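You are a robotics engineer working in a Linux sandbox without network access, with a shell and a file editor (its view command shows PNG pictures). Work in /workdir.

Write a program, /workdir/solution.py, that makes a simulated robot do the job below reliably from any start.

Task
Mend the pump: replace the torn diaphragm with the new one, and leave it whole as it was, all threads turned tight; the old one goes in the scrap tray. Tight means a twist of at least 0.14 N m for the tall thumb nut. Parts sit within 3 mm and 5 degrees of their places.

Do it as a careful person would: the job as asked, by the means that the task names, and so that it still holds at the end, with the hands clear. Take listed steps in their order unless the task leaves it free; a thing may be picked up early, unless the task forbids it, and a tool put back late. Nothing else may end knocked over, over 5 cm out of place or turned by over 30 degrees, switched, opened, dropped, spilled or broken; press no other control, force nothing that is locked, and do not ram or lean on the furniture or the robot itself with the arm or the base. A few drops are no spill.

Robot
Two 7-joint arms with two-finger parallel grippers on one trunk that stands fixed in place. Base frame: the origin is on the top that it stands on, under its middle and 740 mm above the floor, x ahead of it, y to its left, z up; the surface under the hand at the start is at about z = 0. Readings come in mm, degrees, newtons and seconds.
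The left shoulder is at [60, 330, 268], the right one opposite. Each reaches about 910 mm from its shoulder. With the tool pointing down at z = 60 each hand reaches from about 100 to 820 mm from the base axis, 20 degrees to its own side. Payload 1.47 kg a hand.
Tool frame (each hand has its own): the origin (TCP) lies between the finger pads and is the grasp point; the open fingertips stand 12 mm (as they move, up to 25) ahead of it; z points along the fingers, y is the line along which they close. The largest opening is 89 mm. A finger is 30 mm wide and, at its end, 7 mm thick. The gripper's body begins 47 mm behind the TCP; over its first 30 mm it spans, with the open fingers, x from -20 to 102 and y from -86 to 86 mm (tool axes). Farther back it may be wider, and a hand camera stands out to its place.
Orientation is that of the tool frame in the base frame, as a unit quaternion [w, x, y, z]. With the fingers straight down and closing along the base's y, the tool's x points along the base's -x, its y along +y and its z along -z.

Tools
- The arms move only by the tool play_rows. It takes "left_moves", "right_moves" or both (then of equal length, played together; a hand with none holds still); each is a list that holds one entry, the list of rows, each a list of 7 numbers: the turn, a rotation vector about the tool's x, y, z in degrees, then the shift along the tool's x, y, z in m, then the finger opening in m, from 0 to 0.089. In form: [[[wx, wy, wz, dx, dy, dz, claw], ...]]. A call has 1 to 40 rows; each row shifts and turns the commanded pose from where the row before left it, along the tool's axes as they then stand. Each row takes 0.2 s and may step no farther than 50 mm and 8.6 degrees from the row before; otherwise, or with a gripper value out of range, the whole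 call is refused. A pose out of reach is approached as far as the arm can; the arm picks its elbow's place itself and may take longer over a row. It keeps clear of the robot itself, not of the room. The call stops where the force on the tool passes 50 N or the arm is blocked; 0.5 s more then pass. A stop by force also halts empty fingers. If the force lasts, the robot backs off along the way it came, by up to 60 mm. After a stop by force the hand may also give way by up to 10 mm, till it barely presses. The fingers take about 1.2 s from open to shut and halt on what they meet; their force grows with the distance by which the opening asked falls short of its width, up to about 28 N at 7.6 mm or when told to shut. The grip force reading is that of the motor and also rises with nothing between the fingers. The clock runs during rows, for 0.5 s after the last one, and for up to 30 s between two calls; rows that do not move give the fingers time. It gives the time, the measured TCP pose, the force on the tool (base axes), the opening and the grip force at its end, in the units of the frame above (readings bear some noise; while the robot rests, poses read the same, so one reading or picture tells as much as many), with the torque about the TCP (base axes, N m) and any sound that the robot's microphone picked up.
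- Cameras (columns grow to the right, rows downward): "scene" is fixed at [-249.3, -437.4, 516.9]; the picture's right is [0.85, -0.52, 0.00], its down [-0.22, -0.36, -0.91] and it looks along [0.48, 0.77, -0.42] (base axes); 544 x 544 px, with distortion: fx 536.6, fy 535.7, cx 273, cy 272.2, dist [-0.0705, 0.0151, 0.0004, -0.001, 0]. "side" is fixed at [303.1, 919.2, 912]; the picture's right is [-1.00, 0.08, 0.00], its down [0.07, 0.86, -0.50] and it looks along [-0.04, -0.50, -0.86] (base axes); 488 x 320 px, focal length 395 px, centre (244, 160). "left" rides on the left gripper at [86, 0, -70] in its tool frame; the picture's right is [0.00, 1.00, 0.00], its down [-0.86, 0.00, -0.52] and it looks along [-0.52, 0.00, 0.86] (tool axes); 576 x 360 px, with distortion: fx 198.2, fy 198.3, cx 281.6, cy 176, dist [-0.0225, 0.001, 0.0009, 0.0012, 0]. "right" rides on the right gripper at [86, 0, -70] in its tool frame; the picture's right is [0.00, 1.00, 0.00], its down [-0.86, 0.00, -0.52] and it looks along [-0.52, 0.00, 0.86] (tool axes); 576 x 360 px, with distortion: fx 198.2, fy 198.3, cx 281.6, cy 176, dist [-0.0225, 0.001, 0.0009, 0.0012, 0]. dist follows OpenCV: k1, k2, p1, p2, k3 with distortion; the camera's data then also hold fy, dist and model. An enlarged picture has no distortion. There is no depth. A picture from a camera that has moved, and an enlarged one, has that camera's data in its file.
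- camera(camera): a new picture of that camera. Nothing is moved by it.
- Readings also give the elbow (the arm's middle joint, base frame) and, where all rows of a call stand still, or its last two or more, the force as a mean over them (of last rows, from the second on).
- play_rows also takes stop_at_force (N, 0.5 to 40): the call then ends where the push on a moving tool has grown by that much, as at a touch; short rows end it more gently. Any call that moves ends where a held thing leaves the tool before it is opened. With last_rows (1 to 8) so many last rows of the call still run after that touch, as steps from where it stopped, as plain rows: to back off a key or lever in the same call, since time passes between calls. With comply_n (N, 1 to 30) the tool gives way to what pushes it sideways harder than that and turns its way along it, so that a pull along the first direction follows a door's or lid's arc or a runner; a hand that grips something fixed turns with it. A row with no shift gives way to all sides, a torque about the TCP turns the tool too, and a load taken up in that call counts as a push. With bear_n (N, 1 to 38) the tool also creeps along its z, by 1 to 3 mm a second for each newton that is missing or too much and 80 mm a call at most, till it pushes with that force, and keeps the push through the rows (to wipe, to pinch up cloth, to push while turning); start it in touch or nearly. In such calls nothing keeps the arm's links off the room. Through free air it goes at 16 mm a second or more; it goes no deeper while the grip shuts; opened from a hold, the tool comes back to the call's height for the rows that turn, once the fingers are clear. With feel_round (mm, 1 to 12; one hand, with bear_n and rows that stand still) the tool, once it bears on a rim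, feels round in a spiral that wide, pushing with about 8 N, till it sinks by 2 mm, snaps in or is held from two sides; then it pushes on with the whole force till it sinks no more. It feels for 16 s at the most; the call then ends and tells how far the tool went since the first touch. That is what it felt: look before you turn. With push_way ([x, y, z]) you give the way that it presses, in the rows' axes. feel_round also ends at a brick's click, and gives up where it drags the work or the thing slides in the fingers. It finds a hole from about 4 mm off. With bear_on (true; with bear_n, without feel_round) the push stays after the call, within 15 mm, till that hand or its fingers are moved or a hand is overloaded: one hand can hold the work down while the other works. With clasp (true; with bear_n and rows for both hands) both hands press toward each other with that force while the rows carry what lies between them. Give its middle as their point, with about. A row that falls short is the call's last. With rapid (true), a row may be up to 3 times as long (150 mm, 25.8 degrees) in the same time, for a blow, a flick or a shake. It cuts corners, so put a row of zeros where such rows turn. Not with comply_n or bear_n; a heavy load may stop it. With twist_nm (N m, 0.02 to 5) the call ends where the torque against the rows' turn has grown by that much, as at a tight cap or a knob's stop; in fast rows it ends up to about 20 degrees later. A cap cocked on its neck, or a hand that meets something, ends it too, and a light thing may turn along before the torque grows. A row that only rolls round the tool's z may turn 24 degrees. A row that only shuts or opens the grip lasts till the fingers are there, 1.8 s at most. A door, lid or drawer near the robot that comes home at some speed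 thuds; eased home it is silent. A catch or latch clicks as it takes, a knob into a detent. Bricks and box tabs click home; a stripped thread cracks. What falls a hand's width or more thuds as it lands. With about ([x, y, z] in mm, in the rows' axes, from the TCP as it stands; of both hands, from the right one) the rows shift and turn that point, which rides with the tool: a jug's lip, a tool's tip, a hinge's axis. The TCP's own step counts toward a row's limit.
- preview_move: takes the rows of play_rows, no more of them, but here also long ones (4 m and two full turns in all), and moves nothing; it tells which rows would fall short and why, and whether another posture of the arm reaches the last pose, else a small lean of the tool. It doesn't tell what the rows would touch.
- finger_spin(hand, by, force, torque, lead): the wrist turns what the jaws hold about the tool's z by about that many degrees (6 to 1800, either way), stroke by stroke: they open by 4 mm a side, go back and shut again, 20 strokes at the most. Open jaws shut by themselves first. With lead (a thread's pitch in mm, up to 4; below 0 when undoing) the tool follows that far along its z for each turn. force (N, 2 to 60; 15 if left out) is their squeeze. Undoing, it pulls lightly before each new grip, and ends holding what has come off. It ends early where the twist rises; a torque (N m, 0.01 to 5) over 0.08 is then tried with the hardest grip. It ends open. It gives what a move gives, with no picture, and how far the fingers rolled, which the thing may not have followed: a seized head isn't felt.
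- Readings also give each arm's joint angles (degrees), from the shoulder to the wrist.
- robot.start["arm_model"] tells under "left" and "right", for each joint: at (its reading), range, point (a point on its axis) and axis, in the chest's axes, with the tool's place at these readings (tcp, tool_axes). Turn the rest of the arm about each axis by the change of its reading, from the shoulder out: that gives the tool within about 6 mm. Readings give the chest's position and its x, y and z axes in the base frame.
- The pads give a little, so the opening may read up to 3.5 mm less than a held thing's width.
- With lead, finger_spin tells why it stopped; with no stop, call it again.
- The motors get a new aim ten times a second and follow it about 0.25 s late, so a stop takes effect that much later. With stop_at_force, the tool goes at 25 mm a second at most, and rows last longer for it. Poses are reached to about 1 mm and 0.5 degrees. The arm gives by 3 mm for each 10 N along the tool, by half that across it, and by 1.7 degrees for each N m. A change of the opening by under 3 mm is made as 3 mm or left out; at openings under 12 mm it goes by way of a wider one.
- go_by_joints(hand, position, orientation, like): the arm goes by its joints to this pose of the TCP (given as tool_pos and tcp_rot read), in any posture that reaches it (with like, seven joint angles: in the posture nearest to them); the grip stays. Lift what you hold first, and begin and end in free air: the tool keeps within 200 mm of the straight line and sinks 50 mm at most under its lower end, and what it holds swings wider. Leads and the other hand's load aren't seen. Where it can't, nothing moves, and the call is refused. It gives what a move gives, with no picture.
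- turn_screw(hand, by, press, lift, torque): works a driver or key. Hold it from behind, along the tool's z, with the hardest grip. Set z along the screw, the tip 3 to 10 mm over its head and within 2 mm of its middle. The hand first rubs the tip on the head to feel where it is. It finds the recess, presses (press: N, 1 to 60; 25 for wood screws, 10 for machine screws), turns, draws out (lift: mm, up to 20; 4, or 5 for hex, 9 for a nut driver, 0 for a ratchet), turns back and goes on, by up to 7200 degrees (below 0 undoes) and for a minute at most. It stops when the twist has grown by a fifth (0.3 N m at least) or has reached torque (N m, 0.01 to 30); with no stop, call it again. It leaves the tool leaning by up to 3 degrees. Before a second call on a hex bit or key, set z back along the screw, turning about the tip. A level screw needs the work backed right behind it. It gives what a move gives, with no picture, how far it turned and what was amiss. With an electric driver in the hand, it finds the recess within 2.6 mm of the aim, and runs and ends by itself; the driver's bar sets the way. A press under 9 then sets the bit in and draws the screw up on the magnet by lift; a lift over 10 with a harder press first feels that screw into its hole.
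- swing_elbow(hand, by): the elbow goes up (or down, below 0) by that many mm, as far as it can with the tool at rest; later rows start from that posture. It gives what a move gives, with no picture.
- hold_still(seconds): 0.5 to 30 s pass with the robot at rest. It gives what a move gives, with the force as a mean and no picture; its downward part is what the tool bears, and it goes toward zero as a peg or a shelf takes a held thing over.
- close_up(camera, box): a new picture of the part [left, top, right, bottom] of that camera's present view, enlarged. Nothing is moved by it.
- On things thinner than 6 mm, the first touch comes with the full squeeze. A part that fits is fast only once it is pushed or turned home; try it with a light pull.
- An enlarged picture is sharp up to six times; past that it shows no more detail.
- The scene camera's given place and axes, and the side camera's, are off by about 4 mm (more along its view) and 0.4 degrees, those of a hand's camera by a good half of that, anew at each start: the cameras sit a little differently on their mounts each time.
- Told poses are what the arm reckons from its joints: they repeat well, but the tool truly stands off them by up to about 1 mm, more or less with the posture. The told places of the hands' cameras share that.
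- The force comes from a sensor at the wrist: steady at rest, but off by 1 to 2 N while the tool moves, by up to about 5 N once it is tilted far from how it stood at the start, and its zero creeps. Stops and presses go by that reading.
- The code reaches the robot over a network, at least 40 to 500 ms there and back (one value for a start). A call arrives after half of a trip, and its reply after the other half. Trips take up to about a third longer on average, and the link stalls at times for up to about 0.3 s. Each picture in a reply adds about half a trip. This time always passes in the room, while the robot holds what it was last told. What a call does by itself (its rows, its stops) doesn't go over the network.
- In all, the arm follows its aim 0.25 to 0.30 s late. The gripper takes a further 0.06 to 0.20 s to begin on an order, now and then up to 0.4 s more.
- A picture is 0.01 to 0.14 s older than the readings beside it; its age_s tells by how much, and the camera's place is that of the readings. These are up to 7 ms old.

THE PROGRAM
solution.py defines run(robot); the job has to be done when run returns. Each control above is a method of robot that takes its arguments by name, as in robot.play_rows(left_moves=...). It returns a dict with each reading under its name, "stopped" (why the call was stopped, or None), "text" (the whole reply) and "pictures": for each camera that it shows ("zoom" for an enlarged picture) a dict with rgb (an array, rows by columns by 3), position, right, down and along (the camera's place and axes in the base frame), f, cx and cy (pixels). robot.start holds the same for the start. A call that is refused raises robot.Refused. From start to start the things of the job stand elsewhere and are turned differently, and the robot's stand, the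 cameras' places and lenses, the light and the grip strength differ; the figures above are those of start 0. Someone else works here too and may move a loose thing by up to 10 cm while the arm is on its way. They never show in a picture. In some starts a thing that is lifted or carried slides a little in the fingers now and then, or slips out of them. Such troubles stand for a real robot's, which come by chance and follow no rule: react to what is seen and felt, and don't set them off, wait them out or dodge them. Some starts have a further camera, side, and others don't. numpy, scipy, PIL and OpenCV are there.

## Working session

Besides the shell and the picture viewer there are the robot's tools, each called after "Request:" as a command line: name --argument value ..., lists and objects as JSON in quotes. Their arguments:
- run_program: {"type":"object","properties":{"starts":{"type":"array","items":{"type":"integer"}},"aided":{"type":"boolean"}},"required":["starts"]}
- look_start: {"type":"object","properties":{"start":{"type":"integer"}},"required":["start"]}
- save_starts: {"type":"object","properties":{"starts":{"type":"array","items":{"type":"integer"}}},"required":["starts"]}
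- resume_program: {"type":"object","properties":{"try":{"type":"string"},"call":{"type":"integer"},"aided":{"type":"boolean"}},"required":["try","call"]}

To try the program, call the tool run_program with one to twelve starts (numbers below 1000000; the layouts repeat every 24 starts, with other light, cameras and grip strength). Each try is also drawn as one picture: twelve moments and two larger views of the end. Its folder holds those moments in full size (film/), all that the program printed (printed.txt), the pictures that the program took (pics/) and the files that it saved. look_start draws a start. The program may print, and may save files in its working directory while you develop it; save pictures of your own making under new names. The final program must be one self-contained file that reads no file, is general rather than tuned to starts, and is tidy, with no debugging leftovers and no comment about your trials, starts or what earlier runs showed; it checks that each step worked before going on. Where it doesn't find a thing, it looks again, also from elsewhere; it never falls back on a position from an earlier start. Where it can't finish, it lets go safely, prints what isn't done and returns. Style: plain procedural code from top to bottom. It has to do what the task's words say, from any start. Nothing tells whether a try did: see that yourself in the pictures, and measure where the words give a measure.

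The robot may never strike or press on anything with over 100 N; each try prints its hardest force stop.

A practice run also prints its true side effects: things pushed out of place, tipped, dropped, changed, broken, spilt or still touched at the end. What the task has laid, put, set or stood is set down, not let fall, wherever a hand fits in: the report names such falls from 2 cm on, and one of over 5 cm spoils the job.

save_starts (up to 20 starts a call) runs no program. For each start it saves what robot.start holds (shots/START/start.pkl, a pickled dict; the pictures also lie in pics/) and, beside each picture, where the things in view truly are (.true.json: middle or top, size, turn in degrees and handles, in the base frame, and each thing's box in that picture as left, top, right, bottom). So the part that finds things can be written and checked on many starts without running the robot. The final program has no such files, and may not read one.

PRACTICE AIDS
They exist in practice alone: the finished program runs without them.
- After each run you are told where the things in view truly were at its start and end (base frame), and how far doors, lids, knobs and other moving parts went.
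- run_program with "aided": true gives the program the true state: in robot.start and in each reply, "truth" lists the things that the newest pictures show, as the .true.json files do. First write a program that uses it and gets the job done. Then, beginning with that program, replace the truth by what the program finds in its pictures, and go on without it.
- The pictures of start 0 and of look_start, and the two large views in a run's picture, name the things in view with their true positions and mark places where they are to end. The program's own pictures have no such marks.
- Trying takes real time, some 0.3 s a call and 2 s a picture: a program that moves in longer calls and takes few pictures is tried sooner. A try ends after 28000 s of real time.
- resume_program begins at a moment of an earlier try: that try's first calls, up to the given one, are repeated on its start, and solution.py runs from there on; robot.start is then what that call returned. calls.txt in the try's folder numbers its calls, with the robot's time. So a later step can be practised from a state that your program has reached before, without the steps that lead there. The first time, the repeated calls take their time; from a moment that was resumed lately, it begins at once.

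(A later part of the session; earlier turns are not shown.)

```bash
cd /workdir; cat > summ.py <<'E'
import pickle, json, glob, sys
for s in range(24):
    d=pickle.load(open(f'shots/{s}/start.pkl','rb'))
    th={}
    for f in glob.glob(f'shots/{s}/pics/*.true.json'):
        for t in json.load(open(f))['things']:
            th[(t['name'],tuple(t.get('centre',t.get('top'))))]=t
    print('== start',s,list(d['pictures']),'L',d['left_tool_pos'],d['left_tcp_rot'],'R',d['right_tool_pos'],d['right_tcp_rot'],'chest',d['chest position'], 'scene', d['pictures']['scene']['position'])
    for k in sorted(th):
        t=th[k]
        if t['name']=='scrap': continue
        print('   ',t['name'],k[1],t['size'],t['yaw'],t.get('foot_top_z'))
E
python3 summ.py
```

```text
== start 0 ['scene', 'right', 'left', 'side'] L [378.1, 449.2, 371.5] [0.0, 0.0, 1.0, 0.0] R [317.9, 38.5, 389.9] [0.0, 0.0, 1.0, 0.0] chest [0.1, -0.1, 268.1] scene [-249.3 -437.4  516.9]
    new diaphragm (-137.0, 89.0, 25.0) [56.0, 56.0, 14.0] -129.0 [18.0, 33.0]
    pump head (253.0, 382.0, 139.0) [111.0, 96.0, 36.0] 169.0 [121.0, 157.0]
    pump leaflet (504.0, 170.0, 133.0) [420.0, 193.0, 265.0] -138.0 [0.0, 265.0]
    scrap tray (383.0, 601.0, 13.0) [130.0, 110.0, 25.0] -113.0 [0.0, 25.0]
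    tall thumb nut (229.0, 403.0, 154.0) [22.0, 22.0, 26.0] 169.0 [141.0, 167.0]
    tall thumb nut (253.0, 342.0, 154.0) [22.0, 22.0, 26.0] 169.0 [141.0, 167.0]
    tall thumb nut (298.0, 390.0, 154.0) [22.0, 22.0, 26.0] 169.0 [141.0, 167.0]
    vacuum pump (319.0, 369.0, 78.0) [230.0, 110.0, 155.0] 169.0 [0.0, 155.0]
    valve plate (260.0, 380.0, 119.0) [96.0, 96.0, 27.0] 169.0 [105.0, 132.0]
== start 1 ['scene', 'right', 'left', 'side'] L [412.0, 491.9, 324.6] [0.0, 0.0, 1.0, 0.0] R [391.8, 3.6, 408.6] [0.0, 0.001, 1.0, 0.0] chest [-0.0, -0.1, 268.0] scene [-113.8   40.8  785.2]
    new diaphragm (85.0, -114.0, 25.0) [56.0, 56.0, 14.0] -99.0 [18.0, 33.0]
    pump head (219.0, 66.0, 139.0) [111.0, 96.0, 36.0] -52.0 [121.0, 157.0]
    pump leaflet (457.0, 374.0, 133.0) [420.0, 193.0, 265.0] -105.0 [0.0, 265.0]
    scrap tray (108.0, 563.0, 13.0) [130.0, 110.0, 25.0] -115.0 [0.0, 25.0]
    tall thumb nut (180.0, 89.0, 154.0) [22.0, 22.0, 26.0] -52.0 [141.0, 167.0]
    tall thumb nut (224.0, 34.0, 154.0) [22.0, 22.0, 26.0] -52.0 [141.0, 167.0]
    tall thumb nut (246.0, 96.0, 154.0) [22.0, 22.0, 26.0] -52.0 [141.0, 167.0]
    vacuum pump (178.0, 119.0, 78.0) [230.0, 110.0, 155.0] -52.0 [0.0, 155.0]
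    valve plate (215.0, 72.0, 119.0) [96.0, 96.0, 27.0] -52.0 [105.0, 132.0]
== start 2 ['scene', 'right', 'left', 'side'] L [338.5, 418.7, 356.7] [0.0, 0.0, 1.0, 0.0] R [318.4, 35.9, 384.0] [0.0, 0.0, 1.0, 0.0] chest [0.1, -0.1, 268.0] scene [ 341.3 1032.9  397.5]
    new diaphragm (283.0, 522.0, 25.0) [56.0, 56.0, 14.0] 99.0 [18.0, 33.0]
    pump head (260.0, 336.0, 139.0) [111.0, 96.0, 36.0] 66.0 [121.0, 157.0]
    scrap tray (302.0, -192.0, 13.0) [130.0, 110.0, 25.0] 80.0 [0.0, 25.0]
    spares board (283.0, 522.0, 9.0) [100.0, 100.0, 18.0] 99.0 [0.0, 18.0]
    tall thumb nut (222.0, 345.0, 154.0) [22.0, 22.0, 26.0] 66.0 [141.0, 167.0]
    tall thumb nut (258.0, 290.0, 154.0) [22.0, 22.0, 26.0] 66.0 [141.0, 167.0]
    tall thumb nut (287.0, 355.0, 154.0) [22.0, 22.0, 26.0] 66.0 [141.0, 167.0]
    vacuum pump (233.0, 275.0, 78.0) [230.0, 110.0, 155.0] 66.0 [0.0, 155.0]
    valve plate (257.0, 329.0, 119.0) [96.0, 96.0, 27.0] 66.0 [105.0, 132.0]
== start 3 ['scene', 'right', 'left', 'side'] L [338.1, 440.8, 418.6] [0.002, 0.001, 1.0, 0.001] R [316.3, 50.1, 375.8] [0.0, 0.0, 1.0, 0.0] chest [-0.1, -0.0, 268.1] scene [-696.9  141.4  434.5]
    new diaphragm (-137.0, 106.0, 25.0) [56.0, 56.0, 14.0] -118.0 [18.0, 33.0]
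    pump head (129.0, 201.0, 139.0) [111.0, 96.0, 36.0] -177.0 [121.0, 157.0]
    pump leaflet (428.0, 41.0, 133.0) [420.0, 193.0, 265.0] -139.0 [0.0, 265.0]
    tall thumb nut (100.0, 216.0, 154.0) [22.0, 22.0, 26.0] -177.0 [141.0, 167.0]
    tall thumb nut (138.0, 162.0, 154.0) [22.0, 22.0, 26.0] -177.0 [141.0, 167.0]
    tall thumb nut (171.0, 219.0, 154.0) [22.0, 22.0, 26.0] -177.0 [141.0, 167.0]
    vacuum pump (196.0, 204.0, 78.0) [230.0, 110.0, 155.0] -177.0 [0.0, 155.0]
    valve plate (136.0, 201.0, 119.0) [96.0, 96.0, 27.0] -177.0 [105.0, 132.0]
== start 4 ['scene', 'right', 'left', 'side'] L [378.9, 533.5, 418.0] [0.0, 0.0, 1.0, 0.0] R [461.9, 30.1, 342.3] [0.0, 0.0, 1.0, 0.0] chest [0.1, 0.2, 268.1] scene [-116.7   39.6  782.8]
    new diaphragm (-132.0, 125.0, 25.0) [56.0, 56.0, 14.0] -141.0 [18.0, 33.0]
    pump head (319.0, 293.0, 139.0) [111.0, 96.0, 36.0] -84.0 [121.0, 157.0]
    pump leaflet (501.0, 154.0, 133.0) [420.0, 193.0, 265.0] -147.0 [0.0, 265.0]
    scrap tray (434.0, 587.0, 13.0) [130.0, 110.0, 25.0] -141.0 [0.0, 25.0]
    tall thumb nut (298.0, 333.0, 154.0) [22.0, 22.0, 26.0] -84.0 [141.0, 167.0]
    tall thumb nut (306.0, 263.0, 154.0) [22.0, 22.0, 26.0] -84.0 [141.0, 167.0]
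    tall thumb nut (357.0, 304.0, 154.0) [22.0, 22.0, 26.0] -84.0 [141.0, 167.0]
    vacuum pump (312.0, 360.0, 78.0) [230.0, 110.0, 155.0] -84.0 [0.0, 155.0]
    valve plate (318.0, 300.0, 119.0) [96.0, 96.0, 27.0] -84.0 [105.0, 132.0]
== start 5 ['scene', 'right', 'left', 'side'] L [387.5, -54.1, 323.0] [0.0, 0.0, 1.0, 0.001] R [369.7, -431.6, 351.8] [0.0, -0.001, 1.0, 0.0] chest [-0.1, -0.2, 268.2] scene [-107.2  -30.9  784.9]
    new diaphragm (198.0, 96.0, 25.0) [56.0, 56.0, 14.0] 81.0 [18.0, 33.0]
    pump head (159.0, -33.0, 139.0) [111.0, 96.0, 36.0] 80.0 [121.0, 157.0]
    scrap tray (231.0, -621.0, 13.0) [130.0, 110.0, 25.0] 75.0 [0.0, 25.0]
    spares board (198.0, 96.0, 9.0) [100.0, 100.0, 18.0] 81.0 [0.0, 18.0]
    tall thumb nut (119.0, -33.0, 154.0) [22.0, 22.0, 26.0] 80.0 [141.0, 167.0]
    tall thumb nut (167.0, -78.0, 154.0) [22.0, 22.0, 26.0] 80.0 [141.0, 167.0]
    tall thumb nut (180.0, -8.0, 154.0) [22.0, 22.0, 26.0] 80.0 [141.0, 167.0]
    vacuum pump (147.0, -99.0, 78.0) [230.0, 110.0, 155.0] 80.0 [0.0, 155.0]
    valve plate (157.0, -40.0, 119.0) [96.0, 96.0, 27.0] 80.0 [105.0, 132.0]
== start 6 ['scene', 'right', 'left', 'side'] L [427.1, 442.1, 408.9] [0.001, 0.0, 1.0, 0.0] R [391.3, 16.7, 397.0] [-0.001, 0.002, 1.0, 0.0] chest [0.1, 0.0, 268.0] scene [-976.    83.4  731.7]
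    new diaphragm (-127.0, 102.0, 25.0) [56.0, 56.0, 14.0] -119.0 [18.0, 33.0]
    pump head (163.0, 101.0, 139.0) [111.0, 96.0, 36.0] -107.0 [121.0, 157.0]
    pump leaflet (447.0, 71.0, 133.0) [420.0, 193.0, 265.0] -143.0 [0.0, 265.0]
    scrap tray (385.0, 624.0, 13.0) [130.0, 110.0, 25.0] -169.0 [0.0, 25.0]
    tall thumb nut (139.0, 79.0, 154.0) [22.0, 22.0, 26.0] -107.0 [141.0, 167.0]
    tall thumb nut (160.0, 146.0, 154.0) [22.0, 22.0, 26.0] -107.0 [141.0, 167.0]
    tall thumb nut (203.0, 96.0, 154.0) [22.0, 22.0, 26.0] -107.0 [141.0, 167.0]
    vacuum pump (183.0, 165.0, 78.0) [230.0, 110.0, 155.0] -107.0 [0.0, 155.0]
    valve plate (166.0, 108.0, 119.0) [96.0, 96.0, 27.0] -107.0 [105.0, 132.0]
== start 7 ['scene', 'right', 'left', 'side'] L [462.7, -13.2, 366.0] [0.0, -0.001, 1.0, 0.0] R [390.6, -453.3, 409.4] [0.001, 0.001, 1.0, -0.001] chest [0.1, 0.1, 268.0] scene [-102.4  -17.6  784. ]
    new diaphragm (252.0, 225.0, 25.0) [56.0, 56.0, 14.0] 89.0 [18.0, 33.0]
    pump head (262.0, -80.0, 139.0) [111.0, 96.0, 36.0] 23.0 [121.0, 157.0]
    scrap tray (291.0, -503.0, 13.0) [130.0, 110.0, 25.0] 90.0 [0.0, 25.0]
    tall thumb nut (229.0, -112.0, 154.0) [22.0, 22.0, 26.0] 23.0 [141.0, 167.0]
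    tall thumb nut (240.0, -47.0, 154.0) [22.0, 22.0, 26.0] 23.0 [141.0, 167.0]
    tall thumb nut (294.0, -84.0, 154.0) [22.0, 22.0, 26.0] 23.0 [141.0, 167.0]
    vacuum pump (200.0, -106.0, 78.0) [230.0, 110.0, 155.0] 23.0 [0.0, 155.0]
    valve plate (255.0, -83.0, 119.0) [96.0, 96.0, 27.0] 23.0 [105.0, 132.0]
== start 8 ['scene', 'right', 'left', 'side'] L [352.9, 534.5, 325.9] [0.0, -0.001, 1.0, 0.0] R [391.3, 27.6, 386.6] [0.001, 0.001, 1.0, 0.0] chest [0.0, -0.1, 268.0] scene [-295.   283.3 1399.7]
    new diaphragm (-179.0, 63.0, 25.0) [56.0, 56.0, 14.0] -143.0 [18.0, 33.0]
    pump head (90.0, 68.0, 139.0) [111.0, 96.0, 36.0] -128.0 [121.0, 157.0]
    pump leaflet (472.0, 106.0, 133.0) [420.0, 193.0, 265.0] -120.0 [0.0, 265.0]
    scrap tray (301.0, 567.0, 13.0) [130.0, 110.0, 25.0] -152.0 [0.0, 25.0]
    tall thumb nut (60.0, 57.0, 154.0) [22.0, 22.0, 26.0] -128.0 [141.0, 167.0]
    tall thumb nut (104.0, 112.0, 154.0) [22.0, 22.0, 26.0] -128.0 [141.0, 167.0]
    tall thumb nut (125.0, 50.0, 154.0) [22.0, 22.0, 26.0] -128.0 [141.0, 167.0]
    vacuum pump (132.0, 121.0, 78.0) [230.0, 110.0, 155.0] -128.0 [0.0, 155.0]
    valve plate (95.0, 74.0, 119.0) [96.0, 96.0, 27.0] -128.0 [105.0, 132.0]
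== start 9 ['scene', 'right', 'left', 'side'] L [318.1, 389.1, 389.0] [0.0, 0.0, 1.0, -0.001] R [319.4, 26.1, 398.4] [0.0, 0.0, 1.0, 0.0] chest [0.1, 0.2, 267.8] scene [-996.3 -102.6  699.9]
    new diaphragm (-163.0, 8.0, 25.0) [56.0, 56.0, 14.0] -159.0 [18.0, 33.0]
    pump head (199.0, 173.0, 139.0) [111.0, 96.0, 36.0] -146.0 [121.0, 157.0]
    pump leaflet (384.0, 7.0, 133.0) [420.0, 193.0, 265.0] -135.0 [0.0, 265.0]
    scrap tray (361.0, 568.0, 13.0) [130.0, 110.0, 25.0] -153.0 [0.0, 25.0]
    tall thumb nut (166.0, 171.0, 154.0) [22.0, 22.0, 26.0] -146.0 [141.0, 167.0]
    tall thumb nut (225.0, 210.0, 154.0) [22.0, 22.0, 26.0] -146.0 [141.0, 167.0]
    tall thumb nut (227.0, 145.0, 154.0) [22.0, 22.0, 26.0] -146.0 [141.0, 167.0]
    vacuum pump (255.0, 211.0, 78.0) [230.0, 110.0, 155.0] -146.0 [0.0, 155.0]
    valve plate (205.0, 177.0, 119.0) [96.0, 96.0, 27.0] -146.0 [105.0, 132.0]
== start 10 ['scene', 'right', 'left', 'side'] L [339.6, 460.8, 377.1] [0.0, 0.0, 1.0, 0.0] R [315.9, 54.9, 393.4] [0.0, 0.0, 1.0, 0.0] chest [0.1, 0.0, 268.0] scene [-1128.3  -873.3   585.7]
    new diaphragm (78.0, -144.0, 25.0) [56.0, 56.0, 14.0] -66.0 [18.0, 33.0]
    pump head (197.0, 21.0, 139.0) [111.0, 96.0, 36.0] -111.0 [121.0, 157.0]
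    pump leaflet (477.0, 286.0, 133.0) [420.0, 193.0, 265.0] -94.0 [0.0, 265.0]
    tall thumb nut (171.0, 1.0, 154.0) [22.0, 22.0, 26.0] -111.0 [141.0, 167.0]
    tall thumb nut (197.0, 67.0, 154.0) [22.0, 22.0, 26.0] -111.0 [141.0, 167.0]
    tall thumb nut (236.0, 13.0, 154.0) [22.0, 22.0, 26.0] -111.0 [141.0, 167.0]
    vacuum pump (221.0, 83.0, 78.0) [230.0, 110.0, 155.0] -111.0 [0.0, 155.0]
    valve plate (199.0, 28.0, 119.0) [96.0, 96.0, 27.0] -111.0 [105.0, 132.0]
== start 11 ['scene', 'right', 'left', 'side'] L [335.8, 427.4, 420.9] [0.0, 0.0, 1.0, 0.0] R [462.5, 25.4, 326.5] [0.0, 0.0, 1.0, 0.0] chest [-0.1, -0.2, 268.1] scene [-641.2 -614.8  406.4]
    new diaphragm (-108.0, 113.0, 25.0) [56.0, 56.0, 14.0] -152.0 [18.0, 33.0]
    pump head (207.0, 146.0, 139.0) [111.0, 96.0, 36.0] -140.0 [121.0, 157.0]
    pump leaflet (456.0, 86.0, 133.0) [420.0, 193.0, 265.0] -126.0 [0.0, 265.0]
    tall thumb nut (175.0, 141.0, 154.0) [22.0, 22.0, 26.0] -140.0 [141.0, 167.0]
    tall thumb nut (229.0, 186.0, 154.0) [22.0, 22.0, 26.0] -140.0 [141.0, 167.0]
    tall thumb nut (238.0, 121.0, 154.0) [22.0, 22.0, 26.0] -140.0 [141.0, 167.0]
    vacuum pump (259.0, 190.0, 78.0) [230.0, 110.0, 155.0] -140.0 [0.0, 155.0]
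    valve plate (213.0, 151.0, 119.0) [96.0, 96.0, 27.0] -140.0 [105.0, 132.0]
== start 12 ['scene', 'right', 'left', 'side'] L [363.7, 427.1, 330.4] [0.0, 0.0, 1.0, -0.001] R [385.3, 72.1, 354.8] [0.0, 0.001, 1.0, 0.0] chest [-0.2, 0.1, 268.0] scene [-1306.2  -327.2   497.6]
    new diaphragm (-131.0, 109.0, 25.0) [56.0, 56.0, 14.0] -137.0 [18.0, 33.0]
    pump head (331.0, 291.0, 139.0) [111.0, 96.0, 36.0] -81.0 [121.0, 157.0]
    pump leaflet (391.0, 56.0, 133.0) [420.0, 193.0, 265.0] -138.0 [0.0, 265.0]
    scrap tray (469.0, 595.0, 13.0) [130.0, 110.0, 25.0] -149.0 [0.0, 25.0]
    tall thumb nut (308.0, 330.0, 154.0) [22.0, 22.0, 26.0] -81.0 [141.0, 167.0]
    tall thumb nut (319.0, 261.0, 154.0) [22.0, 22.0, 26.0] -81.0 [141.0, 167.0]
    tall thumb nut (368.0, 304.0, 154.0) [22.0, 22.0, 26.0] -81.0 [141.0, 167.0]
    vacuum pump (320.0, 357.0, 78.0) [230.0, 110.0, 155.0] -81.0 [0.0, 155.0]
    valve plate (330.0, 298.0, 119.0) [96.0, 96.0, 27.0] -81.0 [105.0, 132.0]
== start 13 ['scene', 'right', 'left', 'side'] L [320.5, 333.6, 375.0] [0.0, 0.0, 1.0, 0.0] R [389.3, 43.9, 329.9] [0.0, 0.0, 1.0, 0.0] chest [-0.0, 0.1, 267.9] scene [-1173.9  -445.3   705.8]
    new diaphragm (-133.0, 162.0, 25.0) [56.0, 56.0, 14.0] -133.0 [18.0, 33.0]
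    pump head (273.0, 299.0, 139.0) [111.0, 96.0, 36.0] -72.0 [121.0, 157.0]
    pump leaflet (466.0, 80.0, 133.0) [420.0, 193.0, 265.0] -120.0 [0.0, 265.0]
    tall thumb nut (244.0, 335.0, 154.0) [22.0, 22.0, 26.0] -72.0 [141.0, 167.0]
    tall thumb nut (265.0, 268.0, 154.0) [22.0, 22.0, 26.0] -72.0 [141.0, 167.0]
    tall thumb nut (308.0, 318.0, 154.0) [22.0, 22.0, 26.0] -72.0 [141.0, 167.0]
    vacuum pump (252.0, 364.0, 78.0) [230.0, 110.0, 155.0] -72.0 [0.0, 155.0]
    valve plate (271.0, 306.0, 119.0) [96.0, 96.0, 27.0] -72.0 [105.0, 132.0]
== start 14 ['scene', 'right', 'left', 'side'] L [380.7, 410.2, 362.8] [0.0, 0.0, 1.0, 0.0] R [317.8, 41.5, 423.1] [0.0, 0.0, 1.0, 0.0] chest [0.1, -0.1, 267.9] scene [-116.4   36.   781.1]
    new diaphragm (103.0, -108.0, 25.0) [56.0, 56.0, 14.0] -84.0 [18.0, 33.0]
    pump head (176.0, 25.0, 139.0) [111.0, 96.0, 36.0] -78.0 [121.0, 157.0]
    pump leaflet (430.0, 364.0, 133.0) [420.0, 193.0, 265.0] -102.0 [0.0, 265.0]
    tall thumb nut (151.0, 63.0, 154.0) [22.0, 22.0, 26.0] -78.0 [141.0, 167.0]
    tall thumb nut (166.0, -6.0, 154.0) [22.0, 22.0, 26.0] -78.0 [141.0, 167.0]
    tall thumb nut (213.0, 40.0, 154.0) [22.0, 22.0, 26.0] -78.0 [141.0, 167.0]
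    vacuum pump (163.0, 91.0, 78.0) [230.0, 110.0, 155.0] -78.0 [0.0, 155.0]
    valve plate (175.0, 32.0, 119.0) [96.0, 96.0, 27.0] -78.0 [105.0, 132.0]
== start 15 ['scene', 'right', 'left', 'side'] L [461.9, -30.2, 348.4] [0.0, 0.0, 1.0, 0.0] R [349.3, -467.8, 409.2] [0.0, 0.0, 1.0, 0.0] chest [0.2, -0.1, 267.9] scene [880.5 335.  383.7]
    new diaphragm (254.0, 185.0, 25.0) [56.0, 56.0, 14.0] 112.0 [18.0, 33.0]
    pump head (165.0, -74.0, 139.0) [111.0, 96.0, 36.0] 84.0 [121.0, 157.0]
    tall thumb nut (125.0, -77.0, 154.0) [22.0, 22.0, 26.0] 84.0 [141.0, 167.0]
    tall thumb nut (176.0, -119.0, 154.0) [22.0, 22.0, 26.0] 84.0 [141.0, 167.0]
    tall thumb nut (184.0, -48.0, 154.0) [22.0, 22.0, 26.0] 84.0 [141.0, 167.0]
    vacuum pump (157.0, -141.0, 78.0) [230.0, 110.0, 155.0] 84.0 [0.0, 155.0]
    valve plate (164.0, -82.0, 119.0) [96.0, 96.0, 27.0] 84.0 [105.0, 132.0]
== start 16 ['scene', 'right', 'left', 'side'] L [318.5, -32.0, 400.2] [0.0, 0.0, 1.0, 0.0] R [406.6, -470.1, 347.9] [0.001, 0.001, 1.0, -0.001] chest [-0.1, 0.1, 268.0] scene [648.6 824.1 736.6]
    new diaphragm (158.0, 155.0, 25.0) [56.0, 56.0, 14.0] 108.0 [18.0, 33.0]
    pump head (157.0, -88.0, 139.0) [111.0, 96.0, 36.0] 106.0 [121.0, 157.0]
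    scrap tray (199.0, -583.0, 13.0) [130.0, 110.0, 25.0] 92.0 [0.0, 25.0]
    tall thumb nut (121.0, -105.0, 154.0) [22.0, 22.0, 26.0] 106.0 [141.0, 167.0]
    tall thumb nut (165.0, -56.0, 154.0) [22.0, 22.0, 26.0] 106.0 [141.0, 167.0]
    tall thumb nut (184.0, -125.0, 154.0) [22.0, 22.0, 26.0] 106.0 [141.0, 167.0]
    vacuum pump (175.0, -153.0, 78.0) [230.0, 110.0, 155.0] 106.0 [0.0, 155.0]
    valve plate (159.0, -95.0, 119.0) [96.0, 96.0, 27.0] 106.0 [105.0, 132.0]
== start 17 ['scene', 'right', 'left', 'side'] L [370.7, 523.6, 361.4] [-0.001, 0.0, 1.0, 0.0] R [391.5, 24.9, 409.7] [0.0, 0.002, 1.0, 0.0] chest [0.1, -0.1, 268.0] scene [-881.8 -240.3  573.2]
    new diaphragm (-122.0, 97.0, 25.0) [56.0, 56.0, 14.0] -136.0 [18.0, 33.0]
    pump head (222.0, 212.0, 139.0) [111.0, 96.0, 36.0] -113.0 [121.0, 157.0]
    pump leaflet (501.0, 135.0, 133.0) [420.0, 193.0, 265.0] -117.0 [0.0, 265.0]
    scrap tray (395.0, 667.0, 13.0) [130.0, 110.0, 25.0] -130.0 [0.0, 25.0]
    tall thumb nut (196.0, 193.0, 154.0) [22.0, 22.0, 26.0] -113.0 [141.0, 167.0]
    tall thumb nut (223.0, 258.0, 154.0) [22.0, 22.0, 26.0] -113.0 [141.0, 167.0]
    tall thumb nut (261.0, 203.0, 154.0) [22.0, 22.0, 26.0] -113.0 [141.0, 167.0]
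    vacuum pump (248.0, 274.0, 78.0) [230.0, 110.0, 155.0] -113.0 [0.0, 155.0]
    valve plate (225.0, 219.0, 119.0) [96.0, 96.0, 27.0] -113.0 [105.0, 132.0]
== start 18 ['scene', 'right', 'left', 'side'] L [314.1, 429.1, 387.7] [-0.001, 0.001, 1.0, -0.002] R [387.4, 58.1, 341.1] [0.0, 0.001, 1.0, 0.0] chest [-0.0, -0.0, 267.9] scene [-701.9  -71.7  507.7]
    new diaphragm (-181.0, 19.0, 25.0) [56.0, 56.0, 14.0] -140.0 [18.0, 33.0]
    pump head (186.0, 238.0, 139.0) [111.0, 96.0, 36.0] -135.0 [121.0, 157.0]
    pump leaflet (378.0, 31.0, 133.0) [420.0, 193.0, 265.0] -135.0 [0.0, 265.0]
    scrap tray (279.0, 550.0, 13.0) [130.0, 110.0, 25.0] -158.0 [0.0, 25.0]
    tall thumb nut (155.0, 229.0, 154.0) [22.0, 22.0, 26.0] -135.0 [141.0, 167.0]
    tall thumb nut (205.0, 279.0, 154.0) [22.0, 22.0, 26.0] -135.0 [141.0, 167.0]
    tall thumb nut (219.0, 215.0, 154.0) [22.0, 22.0, 26.0] -135.0 [141.0, 167.0]
    vacuum pump (234.0, 285.0, 78.0) [230.0, 110.0, 155.0] -135.0 [0.0, 155.0]
    valve plate (192.0, 243.0, 119.0) [96.0, 96.0, 27.0] -135.0 [105.0, 132.0]
== start 19 ['scene', 'right', 'left', 'side'] L [316.0, 482.0, 373.9] [0.001, 0.0, 1.0, 0.0] R [385.8, 69.6, 362.0] [0.002, -0.001, 1.0, -0.001] chest [0.1, 0.0, 267.8] scene [-1098.2    14.    652.4]
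    new diaphragm (-248.0, -5.0, 25.0) [56.0, 56.0, 14.0] -149.0 [18.0, 33.0]
    pump head (86.0, 124.0, 139.0) [111.0, 96.0, 36.0] -126.0 [121.0, 157.0]
    pump leaflet (355.0, -10.0, 133.0) [420.0, 193.0, 265.0] -139.0 [0.0, 265.0]
    scrap tray (332.0, 511.0, 13.0) [130.0, 110.0, 25.0] -155.0 [0.0, 25.0]
    tall thumb nut (56.0, 111.0, 154.0) [22.0, 22.0, 26.0] -126.0 [141.0, 167.0]
    tall thumb nut (98.0, 168.0, 154.0) [22.0, 22.0, 26.0] -126.0 [141.0, 167.0]
    tall thumb nut (122.0, 107.0, 154.0) [22.0, 22.0, 26.0] -126.0 [141.0, 167.0]
    vacuum pump (126.0, 178.0, 78.0) [230.0, 110.0, 155.0] -126.0 [0.0, 155.0]
    valve plate (91.0, 130.0, 119.0) [96.0, 96.0, 27.0] -126.0 [105.0, 132.0]
== start 20 ['scene', 'right', 'left', 'side'] L [305.0, 388.1, 427.0] [0.0, 0.0, 1.0, 0.0] R [462.0, 29.9, 344.0] [0.0, 0.001, 1.0, 0.0] chest [-0.2, -0.0, 268.0] scene [-1436.3  -145.1   770.4]
    new diaphragm (-244.0, 40.0, 25.0) [56.0, 56.0, 14.0] -137.0 [18.0, 33.0]
    pump head (203.0, 261.0, 139.0) [111.0, 96.0, 36.0] -171.0 [121.0, 157.0]
    pump leaflet (337.0, -38.0, 133.0) [420.0, 193.0, 265.0] -133.0 [0.0, 265.0]
    tall thumb nut (173.0, 273.0, 154.0) [22.0, 22.0, 26.0] -171.0 [141.0, 167.0]
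    tall thumb nut (217.0, 224.0, 154.0) [22.0, 22.0, 26.0] -171.0 [141.0, 167.0]
    tall thumb nut (243.0, 285.0, 154.0) [22.0, 22.0, 26.0] -171.0 [141.0, 167.0]
    vacuum pump (270.0, 272.0, 78.0) [230.0, 110.0, 155.0] -171.0 [0.0, 155.0]
    valve plate (211.0, 263.0, 119.0) [96.0, 96.0, 27.0] -171.0 [105.0, 132.0]
== start 21 ['scene', 'right', 'left', 'side'] L [462.1, -21.9, 347.0] [0.0, 0.0, 1.0, 0.0] R [392.9, -506.4, 339.1] [-0.002, 0.0, 1.0, 0.001] chest [-0.1, 0.0, 267.9] scene [-105.8  -24.5  783.5]
    new diaphragm (257.0, 187.0, 25.0) [56.0, 56.0, 14.0] 113.0 [18.0, 33.0]
    pump head (136.0, -61.0, 139.0) [111.0, 96.0, 36.0] 159.0 [121.0, 157.0]
    scrap tray (188.0, -613.0, 13.0) [130.0, 110.0, 25.0] 113.0 [0.0, 25.0]
    spares board (257.0, 187.0, 9.0) [100.0, 100.0, 18.0] 113.0 [0.0, 18.0]
    tall thumb nut (116.0, -35.0, 154.0) [22.0, 22.0, 26.0] 159.0 [141.0, 167.0]
    tall thumb nut (129.0, -100.0, 154.0) [22.0, 22.0, 26.0] 159.0 [141.0, 167.0]
    tall thumb nut (182.0, -61.0, 154.0) [22.0, 22.0, 26.0] 159.0 [141.0, 167.0]
    vacuum pump (199.0, -86.0, 78.0) [230.0, 110.0, 155.0] 159.0 [0.0, 155.0]
    valve plate (143.0, -64.0, 119.0) [96.0, 96.0, 27.0] 159.0 [105.0, 132.0]
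== start 22 ['scene', 'right', 'left', 'side'] L [396.6, 459.7, 369.8] [0.0, 0.0, 1.0, 0.0] R [387.2, 58.7, 330.2] [0.0, 0.0, 1.0, 0.0] chest [0.0, 0.1, 268.0] scene [-627.1   51.3  519.4]
    new diaphragm (-135.0, 115.0, 25.0) [56.0, 56.0, 14.0] -139.0 [18.0, 33.0]
    pump head (149.0, 202.0, 139.0) [111.0, 96.0, 36.0] -137.0 [121.0, 157.0]
    pump leaflet (429.0, 81.0, 133.0) [420.0, 193.0, 265.0] -128.0 [0.0, 265.0]
    scrap tray (368.0, 618.0, 13.0) [130.0, 110.0, 25.0] -114.0 [0.0, 25.0]
    tall thumb nut (118.0, 195.0, 154.0) [22.0, 22.0, 26.0] -137.0 [141.0, 167.0]
    tall thumb nut (169.0, 243.0, 154.0) [22.0, 22.0, 26.0] -137.0 [141.0, 167.0]
    tall thumb nut (181.0, 179.0, 154.0) [22.0, 22.0, 26.0] -137.0 [141.0, 167.0]
    vacuum pump (199.0, 248.0, 78.0) [230.0, 110.0, 155.0] -137.0 [0.0, 155.0]
    valve plate (155.0, 207.0, 119.0) [96.0, 96.0, 27.0] -137.0 [105.0, 132.0]
== start 23 ['scene', 'right', 'left', 'side'] L [68.3, 730.6, 330.4] [0.0, 0.0, 1.0, 0.0] R [391.5, -0.4, 407.0] [0.0, 0.0, 1.0, -0.001] chest [-0.1, 0.0, 268.0] scene [  17.8  663.8 1086.3]
    new diaphragm (-132.0, 115.0, 25.0) [56.0, 56.0, 14.0] -120.0 [18.0, 33.0]
    pump head (205.0, 377.0, 139.0) [111.0, 96.0, 36.0] 173.0 [121.0, 157.0]
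    pump leaflet (447.0, 103.0, 133.0) [420.0, 193.0, 265.0] -147.0 [0.0, 265.0]
    tall thumb nut (180.0, 397.0, 154.0) [22.0, 22.0, 26.0] 173.0 [141.0, 167.0]
    tall thumb nut (208.0, 338.0, 154.0) [22.0, 22.0, 26.0] 173.0 [141.0, 167.0]
    tall thumb nut (250.0, 388.0, 154.0) [22.0, 22.0, 26.0] 173.0 [141.0, 167.0]
    vacuum pump (272.0, 369.0, 78.0) [230.0, 110.0, 155.0] 173.0 [0.0, 155.0]
    valve plate (213.0, 376.0, 119.0) [96.0, 96.0, 27.0] 173.0 [105.0, 132.0]
```

```bash
cd /workdir; cat > mont.py <<'E'
import pickle, sys, numpy as np, cv2
def tile(ims, cols, w, h):
    rows=(len(ims)+cols-1)//cols
    out=np.zeros((rows*h,cols*w,3),np.uint8)
    for i,(lab,im) in enumerate(ims):
        s=min(w/im.shape[1],h/im.shape[0])
        r=cv2.resize(im,None,fx=s,fy=s,interpolation=cv2.INTER_AREA if s<1 else cv2.INTER_CUBIC)[:h,:w].copy()
        cv2.putText(r,str(lab),(4,16),cv2.FONT_HERSHEY_SIMPLEX,0.55,(255,255,0),2)
        out[(i//cols)*h:(i//cols)*h+r.shape[0],(i%cols)*w:(i%cols)*w+r.shape[1]]=r
    return out
if __name__=='__main__':
    for cam in ['scene','side']:
        for part in (0,1):
            ims=[]
            for s in range(part*12,part*12+12):
                d=pickle.load(open(f'shots/{s}/start.pkl','rb'))
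                ims.append((s,d['pictures'][cam]['rgb']))
            o=tile(ims,4,488,488 if cam=='scene' else 330)
            cv2.imwrite(f'/tmp/m_{cam}{part}.png',o[:,:,::-1])
E
python3 mont.py
```

```text
(no output)
```

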